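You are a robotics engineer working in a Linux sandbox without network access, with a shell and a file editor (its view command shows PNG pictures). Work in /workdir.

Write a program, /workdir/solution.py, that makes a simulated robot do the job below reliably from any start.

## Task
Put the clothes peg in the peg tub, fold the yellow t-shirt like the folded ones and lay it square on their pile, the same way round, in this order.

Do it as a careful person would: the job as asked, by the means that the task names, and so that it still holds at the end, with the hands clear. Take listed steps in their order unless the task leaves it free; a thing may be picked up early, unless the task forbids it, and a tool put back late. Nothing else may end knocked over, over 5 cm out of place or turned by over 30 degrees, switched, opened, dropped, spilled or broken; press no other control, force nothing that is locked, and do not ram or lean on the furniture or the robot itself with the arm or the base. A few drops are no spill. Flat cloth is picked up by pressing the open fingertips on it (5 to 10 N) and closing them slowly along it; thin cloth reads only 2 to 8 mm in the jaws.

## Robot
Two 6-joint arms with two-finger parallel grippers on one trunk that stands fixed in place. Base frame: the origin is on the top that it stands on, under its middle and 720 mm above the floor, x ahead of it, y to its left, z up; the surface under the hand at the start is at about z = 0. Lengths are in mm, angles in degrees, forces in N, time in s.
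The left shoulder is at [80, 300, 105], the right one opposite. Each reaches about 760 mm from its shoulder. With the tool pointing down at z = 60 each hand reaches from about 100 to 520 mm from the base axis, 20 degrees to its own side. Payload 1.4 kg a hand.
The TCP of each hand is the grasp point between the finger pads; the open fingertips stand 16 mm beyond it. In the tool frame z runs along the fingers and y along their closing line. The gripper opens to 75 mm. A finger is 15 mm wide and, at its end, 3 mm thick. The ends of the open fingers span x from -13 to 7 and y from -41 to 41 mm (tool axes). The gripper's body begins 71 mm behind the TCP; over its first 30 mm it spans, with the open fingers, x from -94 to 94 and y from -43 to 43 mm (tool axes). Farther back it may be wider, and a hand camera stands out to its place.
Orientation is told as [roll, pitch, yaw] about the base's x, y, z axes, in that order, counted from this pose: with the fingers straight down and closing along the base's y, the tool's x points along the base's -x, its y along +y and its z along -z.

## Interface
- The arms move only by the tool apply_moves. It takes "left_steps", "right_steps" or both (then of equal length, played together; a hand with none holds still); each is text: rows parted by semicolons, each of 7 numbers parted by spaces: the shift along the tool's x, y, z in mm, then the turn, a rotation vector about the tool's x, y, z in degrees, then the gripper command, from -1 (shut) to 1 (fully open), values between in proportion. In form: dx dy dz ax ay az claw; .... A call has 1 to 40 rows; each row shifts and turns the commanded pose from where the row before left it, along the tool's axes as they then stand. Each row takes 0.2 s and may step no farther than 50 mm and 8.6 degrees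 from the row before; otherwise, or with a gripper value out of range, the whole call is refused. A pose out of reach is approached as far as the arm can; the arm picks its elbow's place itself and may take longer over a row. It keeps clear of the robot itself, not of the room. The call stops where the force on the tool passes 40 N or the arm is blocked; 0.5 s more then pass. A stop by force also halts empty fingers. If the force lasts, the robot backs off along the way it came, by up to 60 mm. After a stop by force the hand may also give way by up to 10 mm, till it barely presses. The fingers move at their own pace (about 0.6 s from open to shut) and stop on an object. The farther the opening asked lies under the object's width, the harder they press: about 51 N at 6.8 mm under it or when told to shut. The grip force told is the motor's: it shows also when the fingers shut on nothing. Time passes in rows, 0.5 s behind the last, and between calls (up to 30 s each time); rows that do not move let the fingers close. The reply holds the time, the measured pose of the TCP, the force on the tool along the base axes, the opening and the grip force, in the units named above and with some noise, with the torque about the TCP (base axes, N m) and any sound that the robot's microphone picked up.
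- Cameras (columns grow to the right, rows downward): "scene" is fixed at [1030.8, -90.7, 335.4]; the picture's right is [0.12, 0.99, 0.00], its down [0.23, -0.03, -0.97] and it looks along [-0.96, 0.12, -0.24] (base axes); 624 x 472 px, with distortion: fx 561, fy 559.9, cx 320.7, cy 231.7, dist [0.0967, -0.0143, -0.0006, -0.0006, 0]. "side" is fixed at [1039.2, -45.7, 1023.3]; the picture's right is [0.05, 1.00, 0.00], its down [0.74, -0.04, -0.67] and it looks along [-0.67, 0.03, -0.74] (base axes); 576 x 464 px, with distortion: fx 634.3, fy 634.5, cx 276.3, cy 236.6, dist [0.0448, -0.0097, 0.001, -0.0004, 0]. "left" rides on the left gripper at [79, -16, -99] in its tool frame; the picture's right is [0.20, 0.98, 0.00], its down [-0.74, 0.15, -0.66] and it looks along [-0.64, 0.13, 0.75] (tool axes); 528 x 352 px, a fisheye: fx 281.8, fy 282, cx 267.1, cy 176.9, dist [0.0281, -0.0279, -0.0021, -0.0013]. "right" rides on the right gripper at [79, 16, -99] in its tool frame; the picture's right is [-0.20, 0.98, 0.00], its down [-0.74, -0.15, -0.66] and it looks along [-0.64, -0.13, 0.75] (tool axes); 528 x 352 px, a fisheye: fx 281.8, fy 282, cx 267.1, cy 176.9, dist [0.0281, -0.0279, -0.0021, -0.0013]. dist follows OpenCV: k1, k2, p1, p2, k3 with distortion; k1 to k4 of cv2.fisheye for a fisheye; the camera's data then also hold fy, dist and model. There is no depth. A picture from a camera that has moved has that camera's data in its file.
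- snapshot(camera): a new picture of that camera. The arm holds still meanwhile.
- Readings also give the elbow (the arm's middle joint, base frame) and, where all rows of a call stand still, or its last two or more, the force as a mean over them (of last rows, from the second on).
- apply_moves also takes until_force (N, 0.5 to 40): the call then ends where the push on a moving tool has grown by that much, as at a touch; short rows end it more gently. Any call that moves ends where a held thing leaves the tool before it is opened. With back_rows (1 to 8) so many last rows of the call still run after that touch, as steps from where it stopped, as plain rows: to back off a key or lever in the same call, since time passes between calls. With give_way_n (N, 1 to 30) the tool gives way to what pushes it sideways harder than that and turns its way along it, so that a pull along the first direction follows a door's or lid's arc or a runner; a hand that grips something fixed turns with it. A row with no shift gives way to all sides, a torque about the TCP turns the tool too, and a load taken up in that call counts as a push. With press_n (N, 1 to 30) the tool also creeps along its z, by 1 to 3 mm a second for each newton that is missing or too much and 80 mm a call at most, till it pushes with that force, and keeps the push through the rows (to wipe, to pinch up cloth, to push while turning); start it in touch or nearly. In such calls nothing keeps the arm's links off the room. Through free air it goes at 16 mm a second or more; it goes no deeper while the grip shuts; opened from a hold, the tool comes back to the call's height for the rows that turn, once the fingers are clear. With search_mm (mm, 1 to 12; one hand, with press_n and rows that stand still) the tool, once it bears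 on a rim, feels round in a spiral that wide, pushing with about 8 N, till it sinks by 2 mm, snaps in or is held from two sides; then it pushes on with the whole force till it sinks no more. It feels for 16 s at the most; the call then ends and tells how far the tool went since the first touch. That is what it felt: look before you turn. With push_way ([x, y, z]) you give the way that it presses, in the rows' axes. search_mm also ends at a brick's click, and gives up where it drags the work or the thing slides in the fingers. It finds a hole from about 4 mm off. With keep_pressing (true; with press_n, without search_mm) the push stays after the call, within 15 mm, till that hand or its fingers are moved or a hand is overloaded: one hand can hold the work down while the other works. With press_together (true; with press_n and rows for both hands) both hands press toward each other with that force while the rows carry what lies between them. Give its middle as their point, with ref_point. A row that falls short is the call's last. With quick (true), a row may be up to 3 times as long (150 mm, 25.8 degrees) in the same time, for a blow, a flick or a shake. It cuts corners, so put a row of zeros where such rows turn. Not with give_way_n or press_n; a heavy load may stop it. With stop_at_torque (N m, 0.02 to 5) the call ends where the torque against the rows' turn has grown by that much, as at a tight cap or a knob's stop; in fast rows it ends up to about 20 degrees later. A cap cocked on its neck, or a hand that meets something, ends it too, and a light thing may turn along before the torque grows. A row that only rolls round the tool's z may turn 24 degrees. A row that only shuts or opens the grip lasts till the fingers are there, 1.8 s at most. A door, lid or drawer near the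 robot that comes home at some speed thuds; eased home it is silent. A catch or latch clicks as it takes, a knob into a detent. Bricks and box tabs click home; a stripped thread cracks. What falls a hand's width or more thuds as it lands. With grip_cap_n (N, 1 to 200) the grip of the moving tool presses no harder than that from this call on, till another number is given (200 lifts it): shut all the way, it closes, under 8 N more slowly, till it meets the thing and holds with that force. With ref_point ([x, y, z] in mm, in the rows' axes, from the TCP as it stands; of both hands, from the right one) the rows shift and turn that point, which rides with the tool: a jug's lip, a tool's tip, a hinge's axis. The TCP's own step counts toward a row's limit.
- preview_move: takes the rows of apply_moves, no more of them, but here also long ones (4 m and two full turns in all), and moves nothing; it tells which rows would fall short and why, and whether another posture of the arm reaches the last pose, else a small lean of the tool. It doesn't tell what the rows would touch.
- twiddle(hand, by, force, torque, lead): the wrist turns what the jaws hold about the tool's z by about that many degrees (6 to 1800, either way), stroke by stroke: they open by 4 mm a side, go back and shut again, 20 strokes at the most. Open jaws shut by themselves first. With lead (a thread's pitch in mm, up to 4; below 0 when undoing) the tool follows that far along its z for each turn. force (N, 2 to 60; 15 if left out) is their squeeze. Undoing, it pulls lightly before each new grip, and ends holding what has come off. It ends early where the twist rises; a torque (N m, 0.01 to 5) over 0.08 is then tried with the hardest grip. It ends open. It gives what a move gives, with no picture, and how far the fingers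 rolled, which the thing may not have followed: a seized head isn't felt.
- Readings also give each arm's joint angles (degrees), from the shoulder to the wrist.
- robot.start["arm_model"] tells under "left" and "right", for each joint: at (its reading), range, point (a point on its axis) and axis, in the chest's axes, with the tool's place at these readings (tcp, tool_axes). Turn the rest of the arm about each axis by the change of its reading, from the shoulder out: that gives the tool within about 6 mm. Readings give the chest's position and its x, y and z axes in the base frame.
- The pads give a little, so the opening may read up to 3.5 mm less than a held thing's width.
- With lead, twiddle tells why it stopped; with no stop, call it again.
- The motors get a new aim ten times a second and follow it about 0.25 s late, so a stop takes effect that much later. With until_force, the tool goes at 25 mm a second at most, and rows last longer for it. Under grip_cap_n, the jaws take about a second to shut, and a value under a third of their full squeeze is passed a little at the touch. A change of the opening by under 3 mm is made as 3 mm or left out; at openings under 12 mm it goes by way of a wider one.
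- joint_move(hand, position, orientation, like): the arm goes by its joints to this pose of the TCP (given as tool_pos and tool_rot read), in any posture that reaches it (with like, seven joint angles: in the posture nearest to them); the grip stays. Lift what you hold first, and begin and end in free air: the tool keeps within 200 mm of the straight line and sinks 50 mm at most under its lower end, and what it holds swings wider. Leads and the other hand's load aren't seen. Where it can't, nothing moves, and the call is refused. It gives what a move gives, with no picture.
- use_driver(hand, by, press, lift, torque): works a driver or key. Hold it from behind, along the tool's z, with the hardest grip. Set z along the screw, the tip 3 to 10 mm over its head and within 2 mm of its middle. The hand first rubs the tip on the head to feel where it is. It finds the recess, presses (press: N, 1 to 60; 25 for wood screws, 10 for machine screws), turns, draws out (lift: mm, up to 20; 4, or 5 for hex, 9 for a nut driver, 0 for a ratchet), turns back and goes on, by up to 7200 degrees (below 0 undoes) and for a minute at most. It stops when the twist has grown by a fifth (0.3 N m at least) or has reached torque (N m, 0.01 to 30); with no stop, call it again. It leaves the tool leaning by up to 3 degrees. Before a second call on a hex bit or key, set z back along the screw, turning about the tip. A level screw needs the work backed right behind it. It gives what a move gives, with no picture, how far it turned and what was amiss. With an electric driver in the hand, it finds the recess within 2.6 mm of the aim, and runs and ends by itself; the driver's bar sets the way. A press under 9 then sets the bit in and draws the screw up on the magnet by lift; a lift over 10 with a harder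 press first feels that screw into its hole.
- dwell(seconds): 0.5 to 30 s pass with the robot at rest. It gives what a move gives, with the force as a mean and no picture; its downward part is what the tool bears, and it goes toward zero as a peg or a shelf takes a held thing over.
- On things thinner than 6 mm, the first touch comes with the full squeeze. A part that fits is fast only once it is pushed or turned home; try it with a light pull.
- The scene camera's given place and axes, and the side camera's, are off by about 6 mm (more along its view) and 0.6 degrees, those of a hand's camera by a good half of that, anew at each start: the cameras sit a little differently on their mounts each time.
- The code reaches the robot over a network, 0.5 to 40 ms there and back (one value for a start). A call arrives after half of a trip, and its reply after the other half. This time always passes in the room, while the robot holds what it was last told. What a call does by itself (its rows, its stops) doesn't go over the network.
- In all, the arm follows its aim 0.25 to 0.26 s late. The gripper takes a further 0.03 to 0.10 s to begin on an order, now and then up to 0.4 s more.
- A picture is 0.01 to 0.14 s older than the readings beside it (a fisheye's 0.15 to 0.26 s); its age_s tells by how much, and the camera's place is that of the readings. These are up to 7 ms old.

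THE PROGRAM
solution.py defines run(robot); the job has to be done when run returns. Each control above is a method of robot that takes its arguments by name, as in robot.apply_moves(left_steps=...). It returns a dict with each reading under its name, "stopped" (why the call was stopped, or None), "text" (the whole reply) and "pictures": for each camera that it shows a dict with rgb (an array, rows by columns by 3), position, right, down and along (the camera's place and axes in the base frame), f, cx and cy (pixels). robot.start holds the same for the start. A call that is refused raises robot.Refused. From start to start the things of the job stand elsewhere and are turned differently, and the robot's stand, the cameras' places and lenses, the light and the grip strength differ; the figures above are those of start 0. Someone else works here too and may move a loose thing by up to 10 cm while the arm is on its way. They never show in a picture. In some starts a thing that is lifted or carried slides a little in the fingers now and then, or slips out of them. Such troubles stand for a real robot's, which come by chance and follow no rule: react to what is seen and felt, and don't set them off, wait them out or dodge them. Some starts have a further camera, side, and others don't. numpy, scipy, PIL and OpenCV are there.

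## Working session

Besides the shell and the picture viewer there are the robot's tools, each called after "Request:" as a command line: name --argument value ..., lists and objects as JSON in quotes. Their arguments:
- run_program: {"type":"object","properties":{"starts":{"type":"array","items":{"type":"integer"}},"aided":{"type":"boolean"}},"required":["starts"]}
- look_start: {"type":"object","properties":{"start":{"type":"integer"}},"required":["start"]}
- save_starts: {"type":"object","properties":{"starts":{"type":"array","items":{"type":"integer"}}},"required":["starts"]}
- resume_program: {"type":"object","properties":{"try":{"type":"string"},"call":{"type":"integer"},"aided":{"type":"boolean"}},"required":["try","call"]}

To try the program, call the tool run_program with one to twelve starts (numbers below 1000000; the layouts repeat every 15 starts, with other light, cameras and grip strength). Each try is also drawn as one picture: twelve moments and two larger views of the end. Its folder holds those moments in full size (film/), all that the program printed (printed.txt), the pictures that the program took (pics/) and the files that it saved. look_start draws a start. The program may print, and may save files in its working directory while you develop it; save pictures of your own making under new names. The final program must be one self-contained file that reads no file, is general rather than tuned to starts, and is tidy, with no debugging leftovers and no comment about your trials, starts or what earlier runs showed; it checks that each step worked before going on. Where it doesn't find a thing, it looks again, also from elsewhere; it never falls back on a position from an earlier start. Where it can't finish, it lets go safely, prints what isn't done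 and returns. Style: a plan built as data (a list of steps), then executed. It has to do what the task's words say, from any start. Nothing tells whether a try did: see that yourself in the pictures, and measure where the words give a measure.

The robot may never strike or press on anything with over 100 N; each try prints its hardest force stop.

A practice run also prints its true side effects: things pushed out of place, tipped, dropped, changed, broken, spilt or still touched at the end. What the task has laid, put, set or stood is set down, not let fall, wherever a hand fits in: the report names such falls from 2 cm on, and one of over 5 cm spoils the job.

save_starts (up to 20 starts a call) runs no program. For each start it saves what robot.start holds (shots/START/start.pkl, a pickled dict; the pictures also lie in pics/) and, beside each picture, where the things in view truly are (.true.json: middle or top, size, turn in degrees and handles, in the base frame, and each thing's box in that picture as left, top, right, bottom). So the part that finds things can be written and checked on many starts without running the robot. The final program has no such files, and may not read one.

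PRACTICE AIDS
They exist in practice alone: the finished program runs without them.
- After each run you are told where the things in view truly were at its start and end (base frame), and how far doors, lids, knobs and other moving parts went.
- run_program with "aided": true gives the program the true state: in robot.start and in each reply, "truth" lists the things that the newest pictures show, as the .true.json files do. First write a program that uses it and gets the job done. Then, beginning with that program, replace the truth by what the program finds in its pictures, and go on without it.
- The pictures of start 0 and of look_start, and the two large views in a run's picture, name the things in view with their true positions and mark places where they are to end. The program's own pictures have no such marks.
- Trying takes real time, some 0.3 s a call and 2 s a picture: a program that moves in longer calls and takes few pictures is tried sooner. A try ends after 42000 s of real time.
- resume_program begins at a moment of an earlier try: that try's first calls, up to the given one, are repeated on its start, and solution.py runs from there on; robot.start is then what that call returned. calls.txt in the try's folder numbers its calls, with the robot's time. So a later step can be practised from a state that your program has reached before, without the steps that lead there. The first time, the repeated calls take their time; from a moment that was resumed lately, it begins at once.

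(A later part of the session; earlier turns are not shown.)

```bash
cd /workdir; ls; ls dev dev/src; wc -l dev/src/*.py; cat dev/src/a_geo.py
```

```text
dev
pics
runs
shots
solution.py
start0
view
dev:
cal.pkl
cam.py
chk1.py
dbg.py
harness.py
kin.py
looks.py
mk.py
mock.py
mont.py
off.py
old
pick.py
pv.py
rows.py
show.py
src
sub.py
sum.sh
t1.py
t_appr.py
t_cal.py
t_cal2.py
t_cal3.py
t_find.py
t_fit.py
t_hem.py
t_ik.py
t_lie.py
t_mock.py
t_path.py
t_pile.py
t_pose.py
t_star.py
x1.py

dev/src:
a_geo.py
b_hands.py
c_calib.py
d_vision.py
e_shirt.py
f_job.py
g_spread.py
h_fold.py
i_pile.py
  299 dev/src/a_geo.py
  210 dev/src/b_hands.py
  124 dev/src/c_calib.py
  176 dev/src/d_vision.py
  127 dev/src/e_shirt.py
  285 dev/src/f_job.py
  184 dev/src/g_spread.py
  131 dev/src/h_fold.py
   64 dev/src/i_pile.py
 1600 total
"""Put the clothes peg in its tub, then fold the yellow t-shirt and lay it on the pile."""
import re
from dataclasses import dataclass, replace
from itertools import permutations

import cv2
import numpy as np
from scipy import ndimage, optimize
from scipy.spatial import cKDTree
from scipy.spatial.transform import Rotation

HANDS = ("left", "right")
DOWN = np.diag([-1.0, 1.0, -1.0])  # tool axes with the fingers down, closing along y
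TIP = np.array([-3.0, 0.0, 16.0])  # middle of the fingertips in the tool frame
OPEN = 75.0
BEHIND = -70.0  # the elbows stay ahead of this
MARGIN = 3.0  # degrees that the joints keep from their limits


class Trouble(Exception):
    """A step did not work."""


# ---------------------------------------------------------------- geometry

def unit(degrees):
    return np.array([np.cos(np.radians(degrees)), np.sin(np.radians(degrees))])


def bearing(v):
    return float(np.degrees(np.arctan2(v[1], v[0])))


def wrap(degrees, period=360.0):
    return (degrees + period / 2) % period - period / 2


def norm(v):
    return float(np.linalg.norm(v))


def turn(axis, degrees):
    return Rotation.from_rotvec(np.radians(degrees) * np.asarray(axis, float)).as_matrix()


def turn_z(degrees):
    return turn([0, 0, 1], degrees)


def rotation_vector(matrix):
    return Rotation.from_matrix(matrix).as_rotvec()


def cross_matrix(v):
    return np.cross(np.eye(3), np.asarray(v)[..., None, :])


def at_height(xy, z):
    return np.array([xy[0], xy[1], z], float)


def tool_axes(heading, tilt=0.0, lean=0.0, roll=0.0):
    """Jaws that close across `heading`, their fingers swung toward it by `tilt` and to its left by `lean`."""
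    angles = np.stack(np.broadcast_arrays(heading, -np.asarray(tilt), lean), -1)
    return Rotation.from_euler("ZYX", angles, degrees=True).as_matrix() @ DOWN @ turn_z(roll)


def dip(tool, opening):
    """How far the lowest corner of the fingertips lies under their middle."""
    return 7 * abs(tool[2, 0]) + (opening / 2 + 2) * abs(tool[2, 1])


def swung(tool, toward, degrees):
    """The tool with its fingers swung toward a bearing."""
    return turn(at_height(unit(toward - 90), 0), degrees) @ tool


@dataclass
class Box:
    """A rectangle on a level; its first size runs along its heading."""
    middle: np.ndarray
    heading: float
    size: np.ndarray
    top: float = 0.0

    @property
    def axes(self):
        return np.array([unit(self.heading), unit(self.heading + 90)])

    def point(self, along, across):
        return self.middle + np.stack(np.broadcast_arrays(along, across), -1) @ self.axes

    def local(self, xy):
        return (np.asarray(xy)[..., :2] - self.middle) @ self.axes.T

    def corners(self, grow=0.0):
        return self.point(*(np.array([[-1, -1], [1, -1], [1, 1], [-1, 1]]) * (self.size / 2 + grow)).T)

    def outside(self, xy):
        """How far points lie outside; below zero they are inside."""
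        beyond = np.abs(self.local(xy)) - self.size / 2
        return np.linalg.norm(np.maximum(beyond, 0), axis=-1) + np.minimum(beyond.max(-1), 0)

    def facing(self, heading, period=90):
        """The same rectangle, with the heading nearest to the given one."""
        turned = heading + wrap(self.heading - heading, period)
        swapped = round((turned - self.heading) / 90) % 2
        return replace(self, heading=turned, size=self.size[::-1] if swapped else self.size)

    @classmethod
    def round(cls, points, top=0.0):
        """The smallest rectangle round some points, headed along its longer side."""
        middle, size, heading = cv2.minAreaRect(np.float32(points))
        box = cls(np.array(middle), heading, np.array(size), top)
        return box.facing(heading + 90 * (size[1] > size[0]))


class Picture:
    """A picture with its camera's place, axes and lens."""

    def __init__(self, data):
        self.rgb = np.asarray(data["rgb"])
        self.position = np.array(data["position"], float)
        self.axes = np.array([data["right"], data["down"], data["along"]], float)
        self.focal = np.array([data["f"], data.get("fy", data["f"])])
        self.centre = np.array([data["cx"], data["cy"]])
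        self.dist = np.r_[data.get("dist", []), np.zeros(5)][:4]

    def correct(self, error):
        self.position = self.position + error[:3]
        self.axes = self.axes @ Rotation.from_rotvec(error[3:]).as_matrix().T

    def stretch(self, angle):
        return 1 + np.polyval(np.r_[self.dist[::-1], 0], angle * angle)

    def project(self, points):
        d = (np.asarray(points, float) - self.position) @ self.axes.T
        radius = np.hypot(d[..., 0], d[..., 1]) + 1e-9
        angle = np.arctan2(radius, d[..., 2])
        pixels = d[..., :2] * (angle * self.stretch(angle) / radius)[..., None] * self.focal + self.centre
        pixels[angle > 1.08] = -100
        return pixels

    def rays(self, pixels):
        xy = (np.asarray(pixels, float) - self.centre) / self.focal
        radius = angle = np.linalg.norm(xy, axis=-1) + 1e-9
        for _ in range(8):
            angle = radius / self.stretch(angle)
        local = np.concatenate([xy * (np.sin(angle) / radius)[..., None], np.cos(angle)[..., None]], -1)
        return local @ self.axes

    def on_level(self, pixels, z):
        rays = self.rays(pixels)
        return (self.position + rays * ((z - self.position[2]) / rays[..., 2:]))[..., :2]


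# ---------------------------------------------------------------- the arms

class Arm:
    """Kinematics of one arm, and the error between its readings and its true pose."""

    # Spread of the errors: joint zeros, joint sag, base shift and lean, camera mount.
    SPREAD = np.r_[0.01, 0.012, 0.015, 0.04, 0.04, 0.04, 0.0015, 0.001, 0.005, 0.008,
                   4.0, 2.5, 4.0, 0.007, 0.015, 4.0, 4.0, 4.0, 0.004, 0.004, 0.004]
    STIFFNESS = 1000 * np.array([100, 100, 100, 28, 15, 15])  # N mm per radian
    USUAL = np.r_[0, 0.005, 0, 0.012, 0, 0, 0.002, 0.0004, 0.009, 0.02, 0, 0, 0, 0, -0.012, np.zeros(6)]

    def __init__(self, model, chest):
        used = [i for i, axis in enumerate(model["axis"]) if norm(axis) > 0.5]
        self.used = used
        self.at = np.array(model["at"])[used]
        self.range = np.array(model["range"])[used]
        self.points = np.array(model["point"])[used] + chest
        self.axes = np.array([np.array(model["axis"][i]) / norm(model["axis"][i]) for i in used])
        self.tcp = np.array(model["tcp"]) + chest
        self.tool = Rotation.from_matrix(np.array(model["tool_axes"]).T).as_matrix()
        self.base = self.points[0, :2]
        self.sign = np.sign(self.axes[0, 2])
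        shoulder, elbow, wrist, swivel, roll = self.points[1:]
        centre = roll + self.axes[5] * ((swivel - roll) @ self.axes[5])
        self.shoulder = np.array([norm(shoulder[:2] - self.base), shoulder[2]])
        self.links = norm(elbow - shoulder), norm(wrist - elbow), norm(centre - wrist)
        self.crook = np.degrees(np.arccos((wrist - elbow)[2] / self.links[1])) - self.at[1] - self.at[2]
        self.hand = self.tool.T @ (self.tcp - centre)
        self.roll_sign = np.sign(self.axes[5] @ self.tool[:, 2])
        self.errors = self.USUAL.copy()
        # The maker's setting cancels the errors' shift, though not their turn, in the middle of the working space.
        self.cancelled = np.zeros((6, len(self.SPREAD)))
        middle = at_height(self.base + [300, 0], 60)
        usual = self.error_basis(self.inverse(middle, DOWN)[0], middle, False)
        self.cancelled[[0, 2]] = usual[[0, 2]]
        self.cancelled[:, 10:13] = 0

    def azimuth(self, xy):
        return bearing(np.asarray(xy)[:2] - self.base)

    def radius(self, xy):
        return norm(np.asarray(xy)[:2] - self.base)

    def forward(self, joints):
        """TCP, tool axes, joint points and joint axes at these readings."""
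        rotation, shift, points, axes = np.eye(3), np.zeros(3), [], []
        for point, axis, angle in zip(self.points, self.axes, np.asarray(joints) - self.at):
            points.append(rotation @ point + shift)
            axes.append(rotation @ axis)
            step = turn(axis, angle)
            shift = rotation @ (point - step @ point) + shift
            rotation = rotation @ step
        return rotation @ self.tcp + shift, rotation @ self.tool, np.array(points), np.array(axes)

    def inverse(self, tcp, tool):
        """Joint readings for poses, and by how many degrees they keep in range and the elbow off the wall behind."""
        centre = tcp - tool @ self.hand - at_height(self.base, 0)
        azimuth = np.arctan2(centre[..., 1], centre[..., 0])
        cos, sin = np.cos(azimuth)[..., None], np.sin(azimuth)[..., None]
        out, left, up = tool[..., 0, :] * cos + tool[..., 1, :] * sin, tool[..., 1, :] * cos - tool[..., 0, :] * sin, tool[..., 2, :]
        pitch = np.arctan2(out[..., 2], up[..., 2]) % (2 * np.pi)
        level = out * np.cos(pitch)[..., None] - up * np.sin(pitch)[..., None]
        roll = np.arctan2(-level[..., 1], level[..., 0])
        upper, fore, wrist = self.links
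        reach = np.hypot(centre[..., 0], centre[..., 1]) - wrist * np.sin(pitch) - self.shoulder[0]
        rise = centre[..., 2] - wrist * np.cos(pitch) - self.shoulder[1]
        cosine = (reach ** 2 + rise ** 2 - upper ** 2 - fore ** 2) / (2 * upper * fore)
        bend = np.arccos(np.clip(cosine, -1, 1))
        lift = np.arctan2(reach, rise) - np.arctan2(fore * np.sin(bend), upper + fore * np.cos(bend))
        elbow = self.base[0] + (self.shoulder[0] + upper * np.sin(lift)) * np.cos(azimuth)
        joints = np.stack([self.sign * azimuth, lift, bend, pitch - lift - bend,
                           -self.sign * np.arcsin(np.clip(left[..., 2], -1, 1)), self.sign * roll], -1)
        joints = np.degrees(joints) + [0, 0, -self.crook, self.crook, 90, 0]
        margin = np.minimum(joints - self.range[:, 0], self.range[:, 1] - joints).min(-1)
        return joints, np.min([margin, 200 * (0.995 - cosine), (elbow - BEHIND) / 4, 115 - np.degrees(abs(azimuth)),
                               (np.hypot(centre[..., 0], centre[..., 1]) - 45) / 4], 0)

    def yielding(self, joints, point, force):
        """How far the soft joints let a point on the tool shift and turn under a force."""
        _, _, points, axes = self.forward(joints)
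        shifts = np.cross(axes, point - points)
        angles = shifts @ force / self.STIFFNESS
        return np.r_[angles @ shifts, angles @ axes]

    def error_basis(self, joints, point, camera):
        """How each error shifts and turns a point that rides on the tool."""
        tcp, tool, points, axes = self.forward(joints)
        by_joint = np.vstack([np.cross(axes, point - points).T, axes.T])
        parts = [(points[1] + points[2]) / 2, (points[2] + points[3]) / 2, *points[3:], tcp - 90 * tool[:, 2]]
        weights = np.array([10, 7, 3.5, 3.5, 3.5, 6]) / 1000
        torques = [sum(w * np.cross(part - points[j], [0, 0, -1]) @ axes[j]
                       for w, part, link in zip(weights, parts, (1, 2, 2, 3, 4, 5)) if link >= j)
                   for j in range(1, 5)]
        by_base = np.block([[np.eye(3), -cross_matrix(point - at_height(self.base, 0))], [np.zeros((3, 3)), np.eye(3)]])
        by_mount = np.kron(np.eye(2), tool) * camera
        by_sag = by_joint[:, 1:5] * (np.array(torques) - [5, 5, 0.5, 0])
        return np.hstack([by_joint, by_sag, by_base[:, :5], by_mount]) - self.cancelled

    def error(self, joints, point, camera=False):
        return self.error_basis(joints, point, camera) @ self.errors

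    def true_pose(self, tcp, tool):
        error = self.error(self.inverse(tcp, tool)[0], tcp)
        return tcp + error[:3], Rotation.from_rotvec(error[3:]).as_matrix() @ tool

    def read_pose(self, tcp, tool):
        """What the readings show when the tool truly has this pose."""
        pose = tcp, tool
        for _ in range(2):
            error = self.error(self.inverse(*pose)[0], pose[0])
            pose = tcp - error[:3], Rotation.from_rotvec(-error[3:]).as_matrix() @ tool
        return pose

    def within_reach(self, tcp, tool):
        """The pose, rolled, leaned and if need be shifted outward or inward no more than the joints ask for."""
        roll = self.inverse(tcp, tool)[0][5]
        tool = tool @ turn_z(self.roll_sign * (np.clip(roll, *(self.range[5] + [MARGIN + 1, -MARGIN - 1])) - roll))
        if self.inverse(tcp, tool)[1] > MARGIN:
            return tcp, tool
        outward = at_height(unit(self.azimuth(tcp)), 0)
        leans = np.r_[-60:61:2.0]
        tools = Rotation.from_rotvec(np.radians(leans)[:, None] * np.cross(outward, [0, 0, 1])).as_matrix() @ tool
        for shifts in np.zeros(1), np.r_[-150:250:5.0]:
            places = tcp + shifts[:, None, None] * outward
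            margins = self.inverse(places, np.broadcast_to(tools, (len(shifts), *tools.shape)))[1]
            cost = np.abs(leans) + 5 * np.abs(shifts)[:, None] + 1000 * np.maximum(MARGIN - margins, 0)
            if margins.max() > MARGIN:
                break
        shift, lean = np.unravel_index(cost.argmin(), cost.shape)
        return places[shift, 0], tools[lean]

    def blend(self, start, end, share):
        """A pose part of the way along a straight line, turned as the wrist can follow."""
        def split(tcp, tool):
            local = turn_z(-self.azimuth(tcp)) @ tool
            axis = np.cross([0, 0, -1], local[:, 2])
            swing = axis * np.arctan2(norm(axis), -local[2, 2]) / (norm(axis) + 1e-12)
            rest = Rotation.from_rotvec(-swing).as_matrix() @ local @ DOWN
            return np.r_[swing, bearing(rest[:, 0])]
        tcp = start[0] + (end[0] - start[0]) * share
        mix = split(*start) * (1 - share) + split(*end) * share
        tool = turn_z(self.azimuth(tcp)) @ Rotation.from_rotvec(mix[:3]).as_matrix() @ turn_z(mix[3]) @ DOWN
        return self.within_reach(tcp, tool)
```

```bash
cd /workdir; cat dev/src/b_hands.py dev/src/f_job.py
```

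```text
@dataclass
class Way:
    """A waypoint: where the fingertips and the tool's axes truly are to be, or else joint readings."""
    tip: object = None
    tool: object = None
    opening: float = None
    joints: object = None
    press: float = 0.0  # N, downward
    rows: int = 1


def way(xy, z, heading, tilt=0.0, lean=0.0, roll=0.0, **more):
    return Way(at_height(xy, z), tool_axes(heading, tilt, lean, roll), **more)


def split_rows(rows, parts):
    """The same motion, with each row cut into so many equal parts."""
    return np.array([np.r_[Rotation.from_rotvec(-row[3:] * k / n, degrees=True).apply(row[:3]), row[3:]] / n
                     for row, n in zip(rows, parts) for k in range(n)])


class Hands:
    """Moves both hands through waypoints and takes pictures with their cameras."""

    def __init__(self, robot):
        self.robot = robot
        self.reading = dict(robot.start)
        chest = np.array(robot.start["chest position"])
        self.arms = {h: Arm(robot.start["arm_model"][h], chest) for h in HANDS}
        self.command = {h: self.read(h) for h in HANDS}
        self.settled = {h: 1 for h in HANDS}
        self.mounts = {h: self.mount(h, Picture(robot.start["pictures"][h])) for h in HANDS}
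        self.lag = {h: np.zeros(6) for h in HANDS}
        self.aperture = {h: OPEN for h in HANDS}

    def read(self, hand):
        angles = Rotation.from_euler("xyz", self.reading[hand + "_tool_rot"], degrees=True)
        return np.array(self.reading[hand + "_tool_pos"], float), angles.as_matrix() @ DOWN

    def mount(self, hand, picture):
        """The camera's place and axes in the tool frame."""
        tcp, tool = self.read(hand)
        return (picture.position - tcp) @ tool, picture.axes @ tool

    def joints(self, hand):
        return np.array(self.reading[hand + "_joint angles"])[self.arms[hand].used]

    def pose(self, hand):
        return self.arms[hand].true_pose(*self.read(hand))

    def tip(self, hand):
        tcp, tool = self.pose(hand)
        return tcp + tool @ TIP

    def heading(self, hand):
        """The heading of the closing line, counted from the arm's azimuth so as not to wrap."""
        tcp, tool = self.pose(hand)
        azimuth = self.arms[hand].azimuth(tcp)
        return azimuth + wrap(bearing(tool[:, 1]) - 90 - azimuth)

    def opening(self, hand):
        return self.reading[hand + "_opening"]

    def shifted(self, hand, shift, **more):
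        """A waypoint beside the hand's present place."""
        return Way(self.tip(hand) + shift, self.pose(hand)[1], **more)

    def aloft(self, hand, xy, z, heading, **more):
        """A waypoint with the fingers swung outward as far as suits the height."""
        swing = np.interp(z, [40, 220, 400, 480, 600], [0, 28, 62, 80, 95])
        return Way(at_height(xy, z), swung(tool_axes(heading), self.arms[hand].azimuth(xy), swing), **more)

    def target(self, hand, way, fine):
        """The pose to command for a waypoint."""
        arm = self.arms[hand]
        if way.joints is not None:
            return arm.forward(way.joints)[:2]
        tip, tool = way.tip, way.tool
        tcp, leaned = arm.within_reach(tip - tool @ TIP, tool)
        tcp, tool = arm.read_pose(tcp + (tool - leaned) @ TIP, leaned)
        extra = self.lag[hand] * fine
        if way.press:
            joints = arm.inverse(tcp, tool)[0]
            give = arm.yielding(joints, tip, [0, 0, -way.press])
            extra = extra + np.r_[give[:3] + np.cross(give[3:], tcp - tip), give[3:]]
        return arm.within_reach(tcp + extra[:3], Rotation.from_rotvec(extra[3:]).as_matrix() @ tool)

    def stretch(self, hand, start, end, way, count):
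        """The rows that lead from one pose to the next."""
        arm = self.arms[hand]
        first, last = arm.inverse(*start)[0], arm.inverse(*end)[0]
        poses = [arm.blend(start, end, share) if way.joints is None else arm.forward(first + (last - first) * share)
                 for share in np.arange(1, count) / count]
        poses = [start, *poses, end]
        return np.array([np.r_[a[1].T @ (b[0] - a[0]), np.degrees(rotation_vector(a[1].T @ b[1]))]
                         for a, b in zip(poses, poses[1:])])

    def move(self, ways, speed=230.0, rest=0, fine=False, touching=False, **options):
        """Plays the waypoints of one or both hands together; tells whether they got through.

        With `fine` the hands also make up for the lag that their last free move left."""
        for _ in range(4):
            rows, marks = self.rows(ways, speed, fine, options.get("quick"))
            for hand in ways:
                rows[hand] += [[0.0] * 6 + [self.aperture[hand]]] * rest
            ended = self.play(rows, options)
            for hand in ways:
                self.take_stock(hand, ended is None, fine or touching, touching)
            if ended is None:
                return True
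            done = int(np.searchsorted(marks, ended, "right"))
            if self.reading["stopped"] or done == len(marks):
                return not self.reading["stopped"]
            ways = {hand: listed[done:] for hand, listed in ways.items()}
        return False

    def rows(self, ways, speed, fine, quick):
        """Each hand's rows for the waypoints, and the number of the row that ends each waypoint."""
        limits = (148.0, 25.5) if quick else (49.5, 8.5)
        rows, counts = {h: [] for h in ways}, []
        for together in zip(*ways.values()):
            ends, count = {}, max(way.rows for way in together)
            for hand, way in zip(ways, together):
                ends[hand] = self.command[hand]
                if way.tip is not None or way.joints is not None:
                    ends[hand] = self.target(hand, way, fine)
                count = max(count, int(np.ceil(norm(ends[hand][0] - self.command[hand][0]) / (speed * 0.2))))
            for _ in range(3):
                steps = {h: self.stretch(h, self.command[h], ends[h], way, count) for h, way in zip(ways, together)}
                excess = np.max([np.linalg.norm(s.reshape(-1, 2, 3), axis=2) / limits for s in steps.values()], (0, 2))
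                if excess.max() <= 1:
                    break
                count = max(count + 1, int(np.ceil(excess.sum())))
            steps = {h: split_rows(s, np.maximum(np.int32(np.ceil(excess)), 1)) for h, s in steps.items()}
            count = max(map(len, steps.values()))
            counts.append(count)
            for hand, way in zip(ways, together):
                before = self.aperture[hand]
                self.aperture[hand] = before if way.opening is None else way.opening
                openings = np.linspace(before, self.aperture[hand], count + 1)[1:]
                rows[hand] += np.c_[steps[hand], openings if way.rows > 1 else [openings[-1]] * count].tolist()
                self.command[hand] = ends[hand]
        return rows, np.cumsum(counts)

    def play(self, rows, options):
        """Sends the rows; gives the number of the row that ended them early, if one did."""
        for first in range(0, max(map(len, rows.values())), 40):
            steps = {hand + "_steps": "; ".join(
                " ".join(f"{v:.3f}" for v in [*row[:6], -1 if row[6] < 11 else 2 * row[6] / OPEN - 1])
                for row in listed[first:first + 40]) for hand, listed in rows.items()}
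            self.reading = self.robot.apply_moves(**steps, **options)
            short = re.search(r"out of reach.*?rows? (\d+)", self.reading["text"])
            if short or self.reading["stopped"]:
                return first + (int(short[1]) if short else 0)
        return None

    def take_stock(self, hand, through, biased, touching):
        """Keeps track of the commanded pose, which the robot doesn't tell, and of the hand's lag behind it."""
        tcp, tool = self.read(hand)
        if not through:
            self.command[hand], self.settled[hand], self.lag[hand] = (tcp, tool), 1, np.zeros(6)
            return
        command_tcp, command_tool = self.command[hand]
        lag = np.r_[command_tcp - tcp, rotation_vector(command_tool @ tool.T)]
        if not biased:
            self.settled[hand] += 1
            drift = lag / self.settled[hand]
            self.command[hand] = command_tcp - drift[:3], Rotation.from_rotvec(-drift[3:]).as_matrix() @ command_tool
            lag = lag - drift
        if not touching:
            self.lag[hand] = lag

    def vantage(self, hand, spot, height, table, offset=(0.0, 0.0)):
        """Joint readings that put the camera over a spot, with the spot clear of the fingers in its picture."""
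        arm, (position, axes) = self.arms[hand], self.mounts[hand]
        eye = at_height(spot[:2] + np.asarray(offset), spot[2] + height)
        gaze = (spot - eye) / norm(spot - eye)
        aim = [0, -0.3, 1] if self.opening(hand) > 50 else [-0.55, -0.25, 1]
        tool = Rotation.align_vectors([gaze], [aim @ axes])[0]
        tools = (Rotation.from_rotvec(np.radians(np.r_[0:360:6])[:, None] * gaze) * tool).as_matrix()
        tcps = eye - tools @ position
        joints, margin = arm.inverse(tcps, tools)
        wrists = tcps - tools @ arm.hand
        to_wall = np.min([table.size[1] / 2 - table.local(points)[:, 1] for points in (tcps, wrists)], 0)
        cost = np.abs(joints - self.joints(hand)).max(1) + 50 * np.maximum(MARGIN + 5 - margin, 0) + 5 * np.maximum(150 - to_wall, 0)
        best = cost.argmin()
        return arm.inverse(*arm.within_reach(tcps[best], tools[best]))[0]

    def picture(self, hand):
        """A picture of a hand's camera, with the camera where it truly is."""
        picture = Picture(self.robot.snapshot(camera=hand)["pictures"][hand])
        picture.joints, picture.hand = self.joints(hand), hand
        picture.correct(self.arms[hand].error(picture.joints, picture.position, camera=True))
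        picture.free = clear_of_fingers(picture, *self.pose(hand), self.opening(hand))
        return picture


def clear_of_fingers(picture, tcp, tool, opening):
    """The pixels that the camera's own gripper doesn't hide."""
    finger = np.array([[8, 0, 16], [-13, 0, 16], [8, 4, 16], [-13, 4, 16], [9, 22, -66], [-30, -4, -58], [-30, 22, -66]])
    parts = [(finger + [0, opening / 2, 0]) * [1, side, 1] for side in (1, -1)]
    hidden = np.zeros(picture.rgb.shape[:2], np.uint8)
    for part in parts:
        pixels = picture.project(tcp + part @ tool.T)
        cv2.fillConvexPoly(hidden, cv2.convexHull(np.int32(pixels[pixels[:, 0] > -50])), 1)
    height, width = hidden.shape
    hidden[int(0.83 * height):, int(0.15 * width):int(0.85 * width)] = 1
    return cv2.dilate(hidden, cv2.getStructuringElement(cv2.MORPH_ELLIPSE, (17, 17))) == 0


# ---------------------------------------------------------------- the job

SIDE = dict(left=1, right=-1)
# Joint readings, alike for both arms.
LOOK = np.array([-15, -12, 93, 74, 31, 78.0])
ASIDE = np.array([-40, -20, 70, 70, 90, 0.0])
SURVEY = ([-4, 13, 39, 36, 34, -103], [20, 28, 30, 80, 94, -107], [17, 10, 79, 83, 99, -88], [60, -29, 120, 72, 146, -109],
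          [52, -36, 84, 59, 124, 110], [-55, -32, 74, 82, 91, 106], [-4, 30, 65, 81, 49, 96], LOOK)
FAST = dict(quick=True, speed=500)
BRISK = dict(quick=True, speed=300)
HELD, FIRM = 0.25, 1.75  # mm between the jaws that tell of cloth, and of a whole ridge of it


@dataclass
class Kind:
    """How a loose thing is told in the pictures."""
    name: str
    find: object
    colour: tuple
    level: float


PEG = Kind("clothes peg", find_peg, RED, PEG_HEIGHT / 2)
TUB = Kind("peg tub", find_tub, GREEN, TUB_HEIGHT)


@dataclass
class Nip:
    """A pinch at an edge: one finger stands on the cloth, the other sweeps the edge up to it."""
    edge: np.ndarray
    inward: float
    heading: float  # of the ridge between the jaws, at right angles to `inward`
    depth: float = 26.0
    thick: float = 3.0
    z: float = 0.0

    @property
    def opening(self):
        return self.depth + 14


class Robot:
    """What the hands can do, and what they have seen."""

    def __init__(self, robot):
        self.hands = Hands(robot)
        self.table = self.pile = self.tub_home = None
        self.middle = 0.0  # y of the line on which the shirt is folded

    def go(self, holding=(), **options):
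        """Moves the hands named in the options; those in `holding` have to hold cloth after it."""
        ways = {hand: options.pop(hand) for hand in HANDS if hand in options}
        if not self.hands.move(ways, **options):
            raise Trouble(f"a move was cut short ({self.hands.reading['stopped'] or 'out of reach'})")
        if options.get("fine") and not options.get("touching"):
            for hand, listed in ways.items():
                if self.hands.tip(hand)[2] > listed[-1].tip[2] + 12:
                    raise Trouble(f"something is in the way of the {hand} hand")
        for hand in holding:
            if self.hands.opening(hand) < HELD:
                raise Trouble(f"the {hand} hand holds no cloth")

    def go_both(self, pairs, **options):
        self.go(**dict(zip(HANDS, zip(*pairs))), **options)

    def view(self, hand, spot, height, offset=(0.0, 0.0), **more):
        joints = self.hands.vantage(hand, spot, height, self.table, offset)
        self.go(**{hand: [Way(joints=joints, **more)]}, rest=1, **FAST)
        return self.hands.picture(hand)

    def overlook(self, hands=HANDS):
        turned = {hand: LOOK - [SIDE[hand] * self.middle / 6, 0, 0, 0, 0, 0] for hand in hands}
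        self.go(**{hand: [Way(joints=turned[hand], opening=OPEN)] for hand in hands}, rest=1, **FAST)
        return [self.hands.picture(hand) for hand in hands]

    def cloth(self, hands=HANDS, z=3.0):
        return Cloth(self.overlook(hands), self.table, self.pile, z)

    def stance(self, hand, nip):
        """The heading, tilt and lean for a nip that the arm reaches with its elbow well bent."""
        arm, side = self.hands.arms[hand], np.sign(wrap(nip.inward - nip.heading))
        turned, tilt, off = (a.ravel() for a in np.meshgrid(np.r_[-60:61:5.0], np.r_[-20:56:2.5], np.r_[-6:25:3.0]))
        lean = bearing([nip.opening, nip.thick]) + off
        tools = tool_axes(nip.heading + turned, tilt, side * lean)
        cost = np.abs(turned) + turned ** 2 / 40 + 0.4 * np.abs(tilt) + np.maximum(2.5 * off, -4 * off)
        for z in nip.z, nip.z + 70:
            joints, margin = arm.inverse(at_height(nip.edge, z) - tools @ TIP, tools)
            cost += 30 * np.maximum(MARGIN + 2 - margin, 0) + 4 * np.maximum(42 - joints[:, 2] - arm.crook, 0)
        for end in -90, -45, 0, 45, 90:
            body = nip.edge + (tools @ [end, 0, -100])[:, :2]
            cost += 4 * np.maximum(98 - np.linalg.norm(body - arm.base, axis=1), 0)
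        best = cost.argmin()
        return nip.heading + turned[best], tilt[best], side * lean[best], cost[best]

    def nip(self, force=7.0, **nips):
        """Takes hold of the cloth's edge with one hand or both; gives each hand's heading and tilt."""
        if any(min(self.tub.outside(nip.edge), self.pile.outside(nip.edge) + 10) < 35 for nip in nips.values()):
            raise Trouble("the cloth lies too close to the tub or the pile")
        stances = {hand: self.stance(hand, nip)[:3] for hand, nip in nips.items()}

        def ways(*stages):
            listed = {}
            for hand, nip in nips.items():
                tool = tool_axes(*stances[hand])
                inward = unit(stances[hand][0] + 90 * np.sign(wrap(nip.inward - nip.heading)))
                listed[hand] = []
                for z, opening, more in stages:
                    opening = nip.opening if opening is None else opening
                    xy = nip.edge + inward * (nip.depth - opening / 2 - 2)
                    listed[hand].append(Way(at_height(xy, nip.z + z + dip(tool, opening)), tool, opening, **more))
            return listed

        self.go(**ways((120, None, {}), (75, None, {})), **FAST)
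        self.go(**ways((38, None, {})))
        for z in -1, -4, -7:
            self.go(**ways((15, None, {})), fine=True)
            self.go(**ways((z + 2, None, dict(press=force - 1, rows=2)), (z, 12, dict(press=force, rows=3)),
                           (z - 1, 4, dict(press=force))), fine=True, touching=True)
            nips = {hand: replace(nip, edge=nip.edge + 12 * unit(nip.inward))
                    for hand, nip in nips.items() if self.hands.opening(hand) < (FIRM if z > -7 else HELD)}
            if not nips:
                return {hand: stance[:2] for hand, stance in stances.items()}
            self.go(**{hand: [self.hands.shifted(hand, [0, 0, 6], opening=30, rows=2), listed[0]]
                       for hand, listed in ways((35, None, {})).items()}, speed=150)
        raise Trouble(f"the {min(nips)} hand caught no cloth")

    def let_go(self, hands=HANDS, away=(0.0, 0.0), opening=32.0, up=90.0):
        self.go(**{hand: [Way(opening=opening), self.hands.shifted(hand, at_height(np.multiply(away, [1, SIDE[hand]]), up))]
                   for hand in hands}, **BRISK)

    def recover(self, trouble):
        """Sets down over the table whatever the hands still hold, and lets go."""
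        print(f"Trying again: {trouble}.")
        hands, ways = self.hands, {}
        for hand in HANDS:
            tip = hands.tip(hand)
            if HELD < hands.opening(hand) < 30 and tip[2] > 45:
                xy = np.array([np.clip(tip[0], 240, 360), np.clip(tip[1], self.middle - 200, self.middle + 200)])
                ways[hand] = [hands.aloft(hand, xy, z, 0) for z in (max(tip[2], 120), 45)]
        if ways:
            hands.move(ways, **BRISK)
        for hand in HANDS:
            up = max(0, 130 - hands.tip(hand)[2])
            hands.move({hand: [Way(opening=max(45, hands.opening(hand))), hands.shifted(hand, [0, 0, up])]}, grip_cap_n=200)


def look_round(job):
    """Checks the arms against their cameras and finds the table."""
    hands, pictures = job.hands, []
    job.go(**{hand: [hands.shifted(hand, [0, 0, 130])] for hand in HANDS})
    for joints in SURVEY:
        job.go(left=[Way(joints=joints)], right=[Way(joints=joints)], rest=2, **FAST)
        pictures += [hands.picture(hand) for hand in HANDS]
    calibrate(hands.arms, pictures)
    job.table = find_table(pictures)
    job.pictures = pictures


def look_at_pile(job, rough):
    """The top of the pile, if a closer look shows a rectangle there."""
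    spot = at_height(rough.middle, rough.top)
    pictures = [job.view("left", spot, 380, offset) for offset in ((90, -150), (0, 0))]
    calibrate(job.hands.arms, job.pictures + pictures)
    for pile, fill in find_piles(pictures, job.table, level_of(pictures, rough)):
        if fill > 0.8 and norm(pile.middle - rough.middle) < 130:
            return pile
    return None


def find_the_pile(job):
    for rough, _ in find_piles(job.pictures, job.table, 40.0):
        job.pile = look_at_pile(job, rough)
        if job.pile:
            job.middle = next((y for y in np.r_[0:-200:-10.0] if job.pile.outside(POINTS + [90, y]).min() > 20), -200.0)
            job.go(left=[Way(joints=LOOK)], **FAST)
            return
    raise Trouble("the pile of folded t-shirts isn't to be seen")


def spot(job, kind, rough):
    """Looks at a thing from above, first where it is thought to be, then over the rest of the table."""
    spots = [] if rough is None else [(rough.middle, 280)]
    for xy, height in spots + [((300, y), 450) for y in (-200, -400, 0)]:
        found = kind.find([job.view("right", at_height(xy, 0), height)], job.table)
        if found and norm(found.middle - xy) > 45:
            found = kind.find([job.view("right", at_height(found.middle, 0), 280)], job.table)
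        if found:
            return found
    raise Trouble(f"the {kind.name} isn't to be seen")


def hover(job, kind, thing, ways):
    """Brings the right hand over a thing, and follows it if it has been moved meanwhile; gives its place."""
    for _ in range(4):
        job.go(right=ways(thing), rest=1, **FAST)
        if lies_in(job.hands.picture("right"), job.table, thing, kind.colour, kind.level):
            return thing
        thing = spot(job, kind, thing)
    raise Trouble(f"the {kind.name} isn't where it was seen")


def handy(job, hand, xy, heading, period):
    """The heading, of those that are as good, that suits the wrist best."""
    azimuth = job.hands.arms[hand].azimuth(xy)
    return azimuth + wrap(heading - azimuth, period)


def in_tub(peg, tub):
    return peg is not None and tub.outside(peg.middle) < -15


def put_peg_in_tub(job):
    hands = job.hands

    def over(box, period, z, opening=None):
        tool = tool_axes(handy(job, "right", box.middle, box.heading, period))
        tool = hands.arms["right"].within_reach(at_height(box.middle, 60), tool)[1]
        return Way(at_height(box.middle, z + dip(tool, 45)), tool, opening)

    job.go(right=[Way(opening=OPEN)], grip_cap_n=200)
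    tub = spot(job, TUB, find_tub(job.pictures, job.table))
    peg = spot(job, PEG, find_peg(job.pictures, job.table))
    if not in_tub(peg, tub):
        peg = hover(job, PEG, peg, lambda peg: [over(peg, 180, z, 60) for z in (130, 65)])
        job.go(right=[over(peg, 180, 35)])
        job.go(right=[over(peg, 180, 3)], fine=True, speed=120)
        job.go(right=[Way(opening=0)], grip_cap_n=15, touching=True)
        job.go(right=[hands.shifted("right", [0, 0, 110])])
        tub = hover(job, TUB, spot(job, TUB, tub), lambda tub: [over(tub, 90, 120)])
        if hands.opening("right") < 4:
            raise Trouble("the clothes peg isn't in the hand")
        job.go(right=[over(tub, 90, 75)])
        job.go(right=[over(tub, 90, 8)], fine=True, speed=120)
        job.go(right=[Way(opening=42), over(tub, 90, 110), Way(opening=OPEN)], grip_cap_n=200)
    check_peg(job, tub)


def check_peg(job, tub):
    job.tub = spot(job, TUB, tub)
    if not in_tub(find_peg([job.hands.picture("right")], job.table), job.tub):
        raise Trouble("the clothes peg isn't in the tub")


def carry_tub(job, goal):
    """Carries the tub by a wall, and sets it down on a goal."""
    hands, hand, tub = job.hands, "right", job.tub
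    goal, arm = goal.facing(tub.heading), hands.arms[hand]

    def grip(box, wall, flip, z, **more):
        return way(box.middle + (tub.size.mean() / 2 - 2) * unit(box.heading + wall), z, box.heading + wall + flip, **more)

    def ease(choice):
        ways = [grip(box, *choice, 45) for box in (tub, goal)]
        joints, margin = arm.inverse(np.array([w.tip - w.tool @ TIP for w in ways]), np.array([w.tool for w in ways]))
        return min(margin.min(), 25) - np.abs(joints[:, 5]).max() / 20

    choice = max(((wall, flip) for wall in (0, 90, 180, 270) for flip in (90, -90)), key=ease)
    tub = hover(job, TUB, tub, lambda found: [grip(found.facing(tub.heading), *choice, 125, opening=36)]).facing(tub.heading)
    job.go(**{hand: [grip(tub, *choice, 75)]})
    job.go(**{hand: [grip(tub, *choice, 28)]}, fine=True, speed=120)
    job.go(**{hand: [Way(opening=0)]}, grip_cap_n=25, touching=True)
    if hands.opening(hand) < HELD:
        raise Trouble("the peg tub isn't in the hand")
    job.go(**{hand: [grip(tub, *choice, 42), grip(goal, *choice, 42)]}, speed=150)
    job.go(**{hand: [grip(goal, *choice, 27)]}, speed=80, fine=True, touching=True)
    job.go(**{hand: [Way(opening=30), grip(goal, *choice, 130), Way(opening=OPEN)]}, grip_cap_n=200)
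    check_peg(job, goal)
    if norm(job.tub.middle - goal.middle) > 20 or abs(wrap(job.tub.heading - goal.heading, 90)) > 15:
        raise Trouble("the peg tub doesn't stand where it should")


def make_room(job):
    """Sets the tub aside, in the table's front right corner."""
    corner = replace(job.table, middle=job.table.corners(-62)[1])
    job.tub_home = job.tub_home or job.tub
    if norm(job.tub.middle - corner.middle) > 25:
        carry_tub(job, corner)


def put_tub_back(job):
    job.tub = spot(job, TUB, job.tub)
    if norm(job.tub.middle - job.tub_home.middle) > 15 or abs(wrap(job.tub.heading - job.tub_home.heading, 90)) > 10:
        carry_tub(job, job.tub_home)
```

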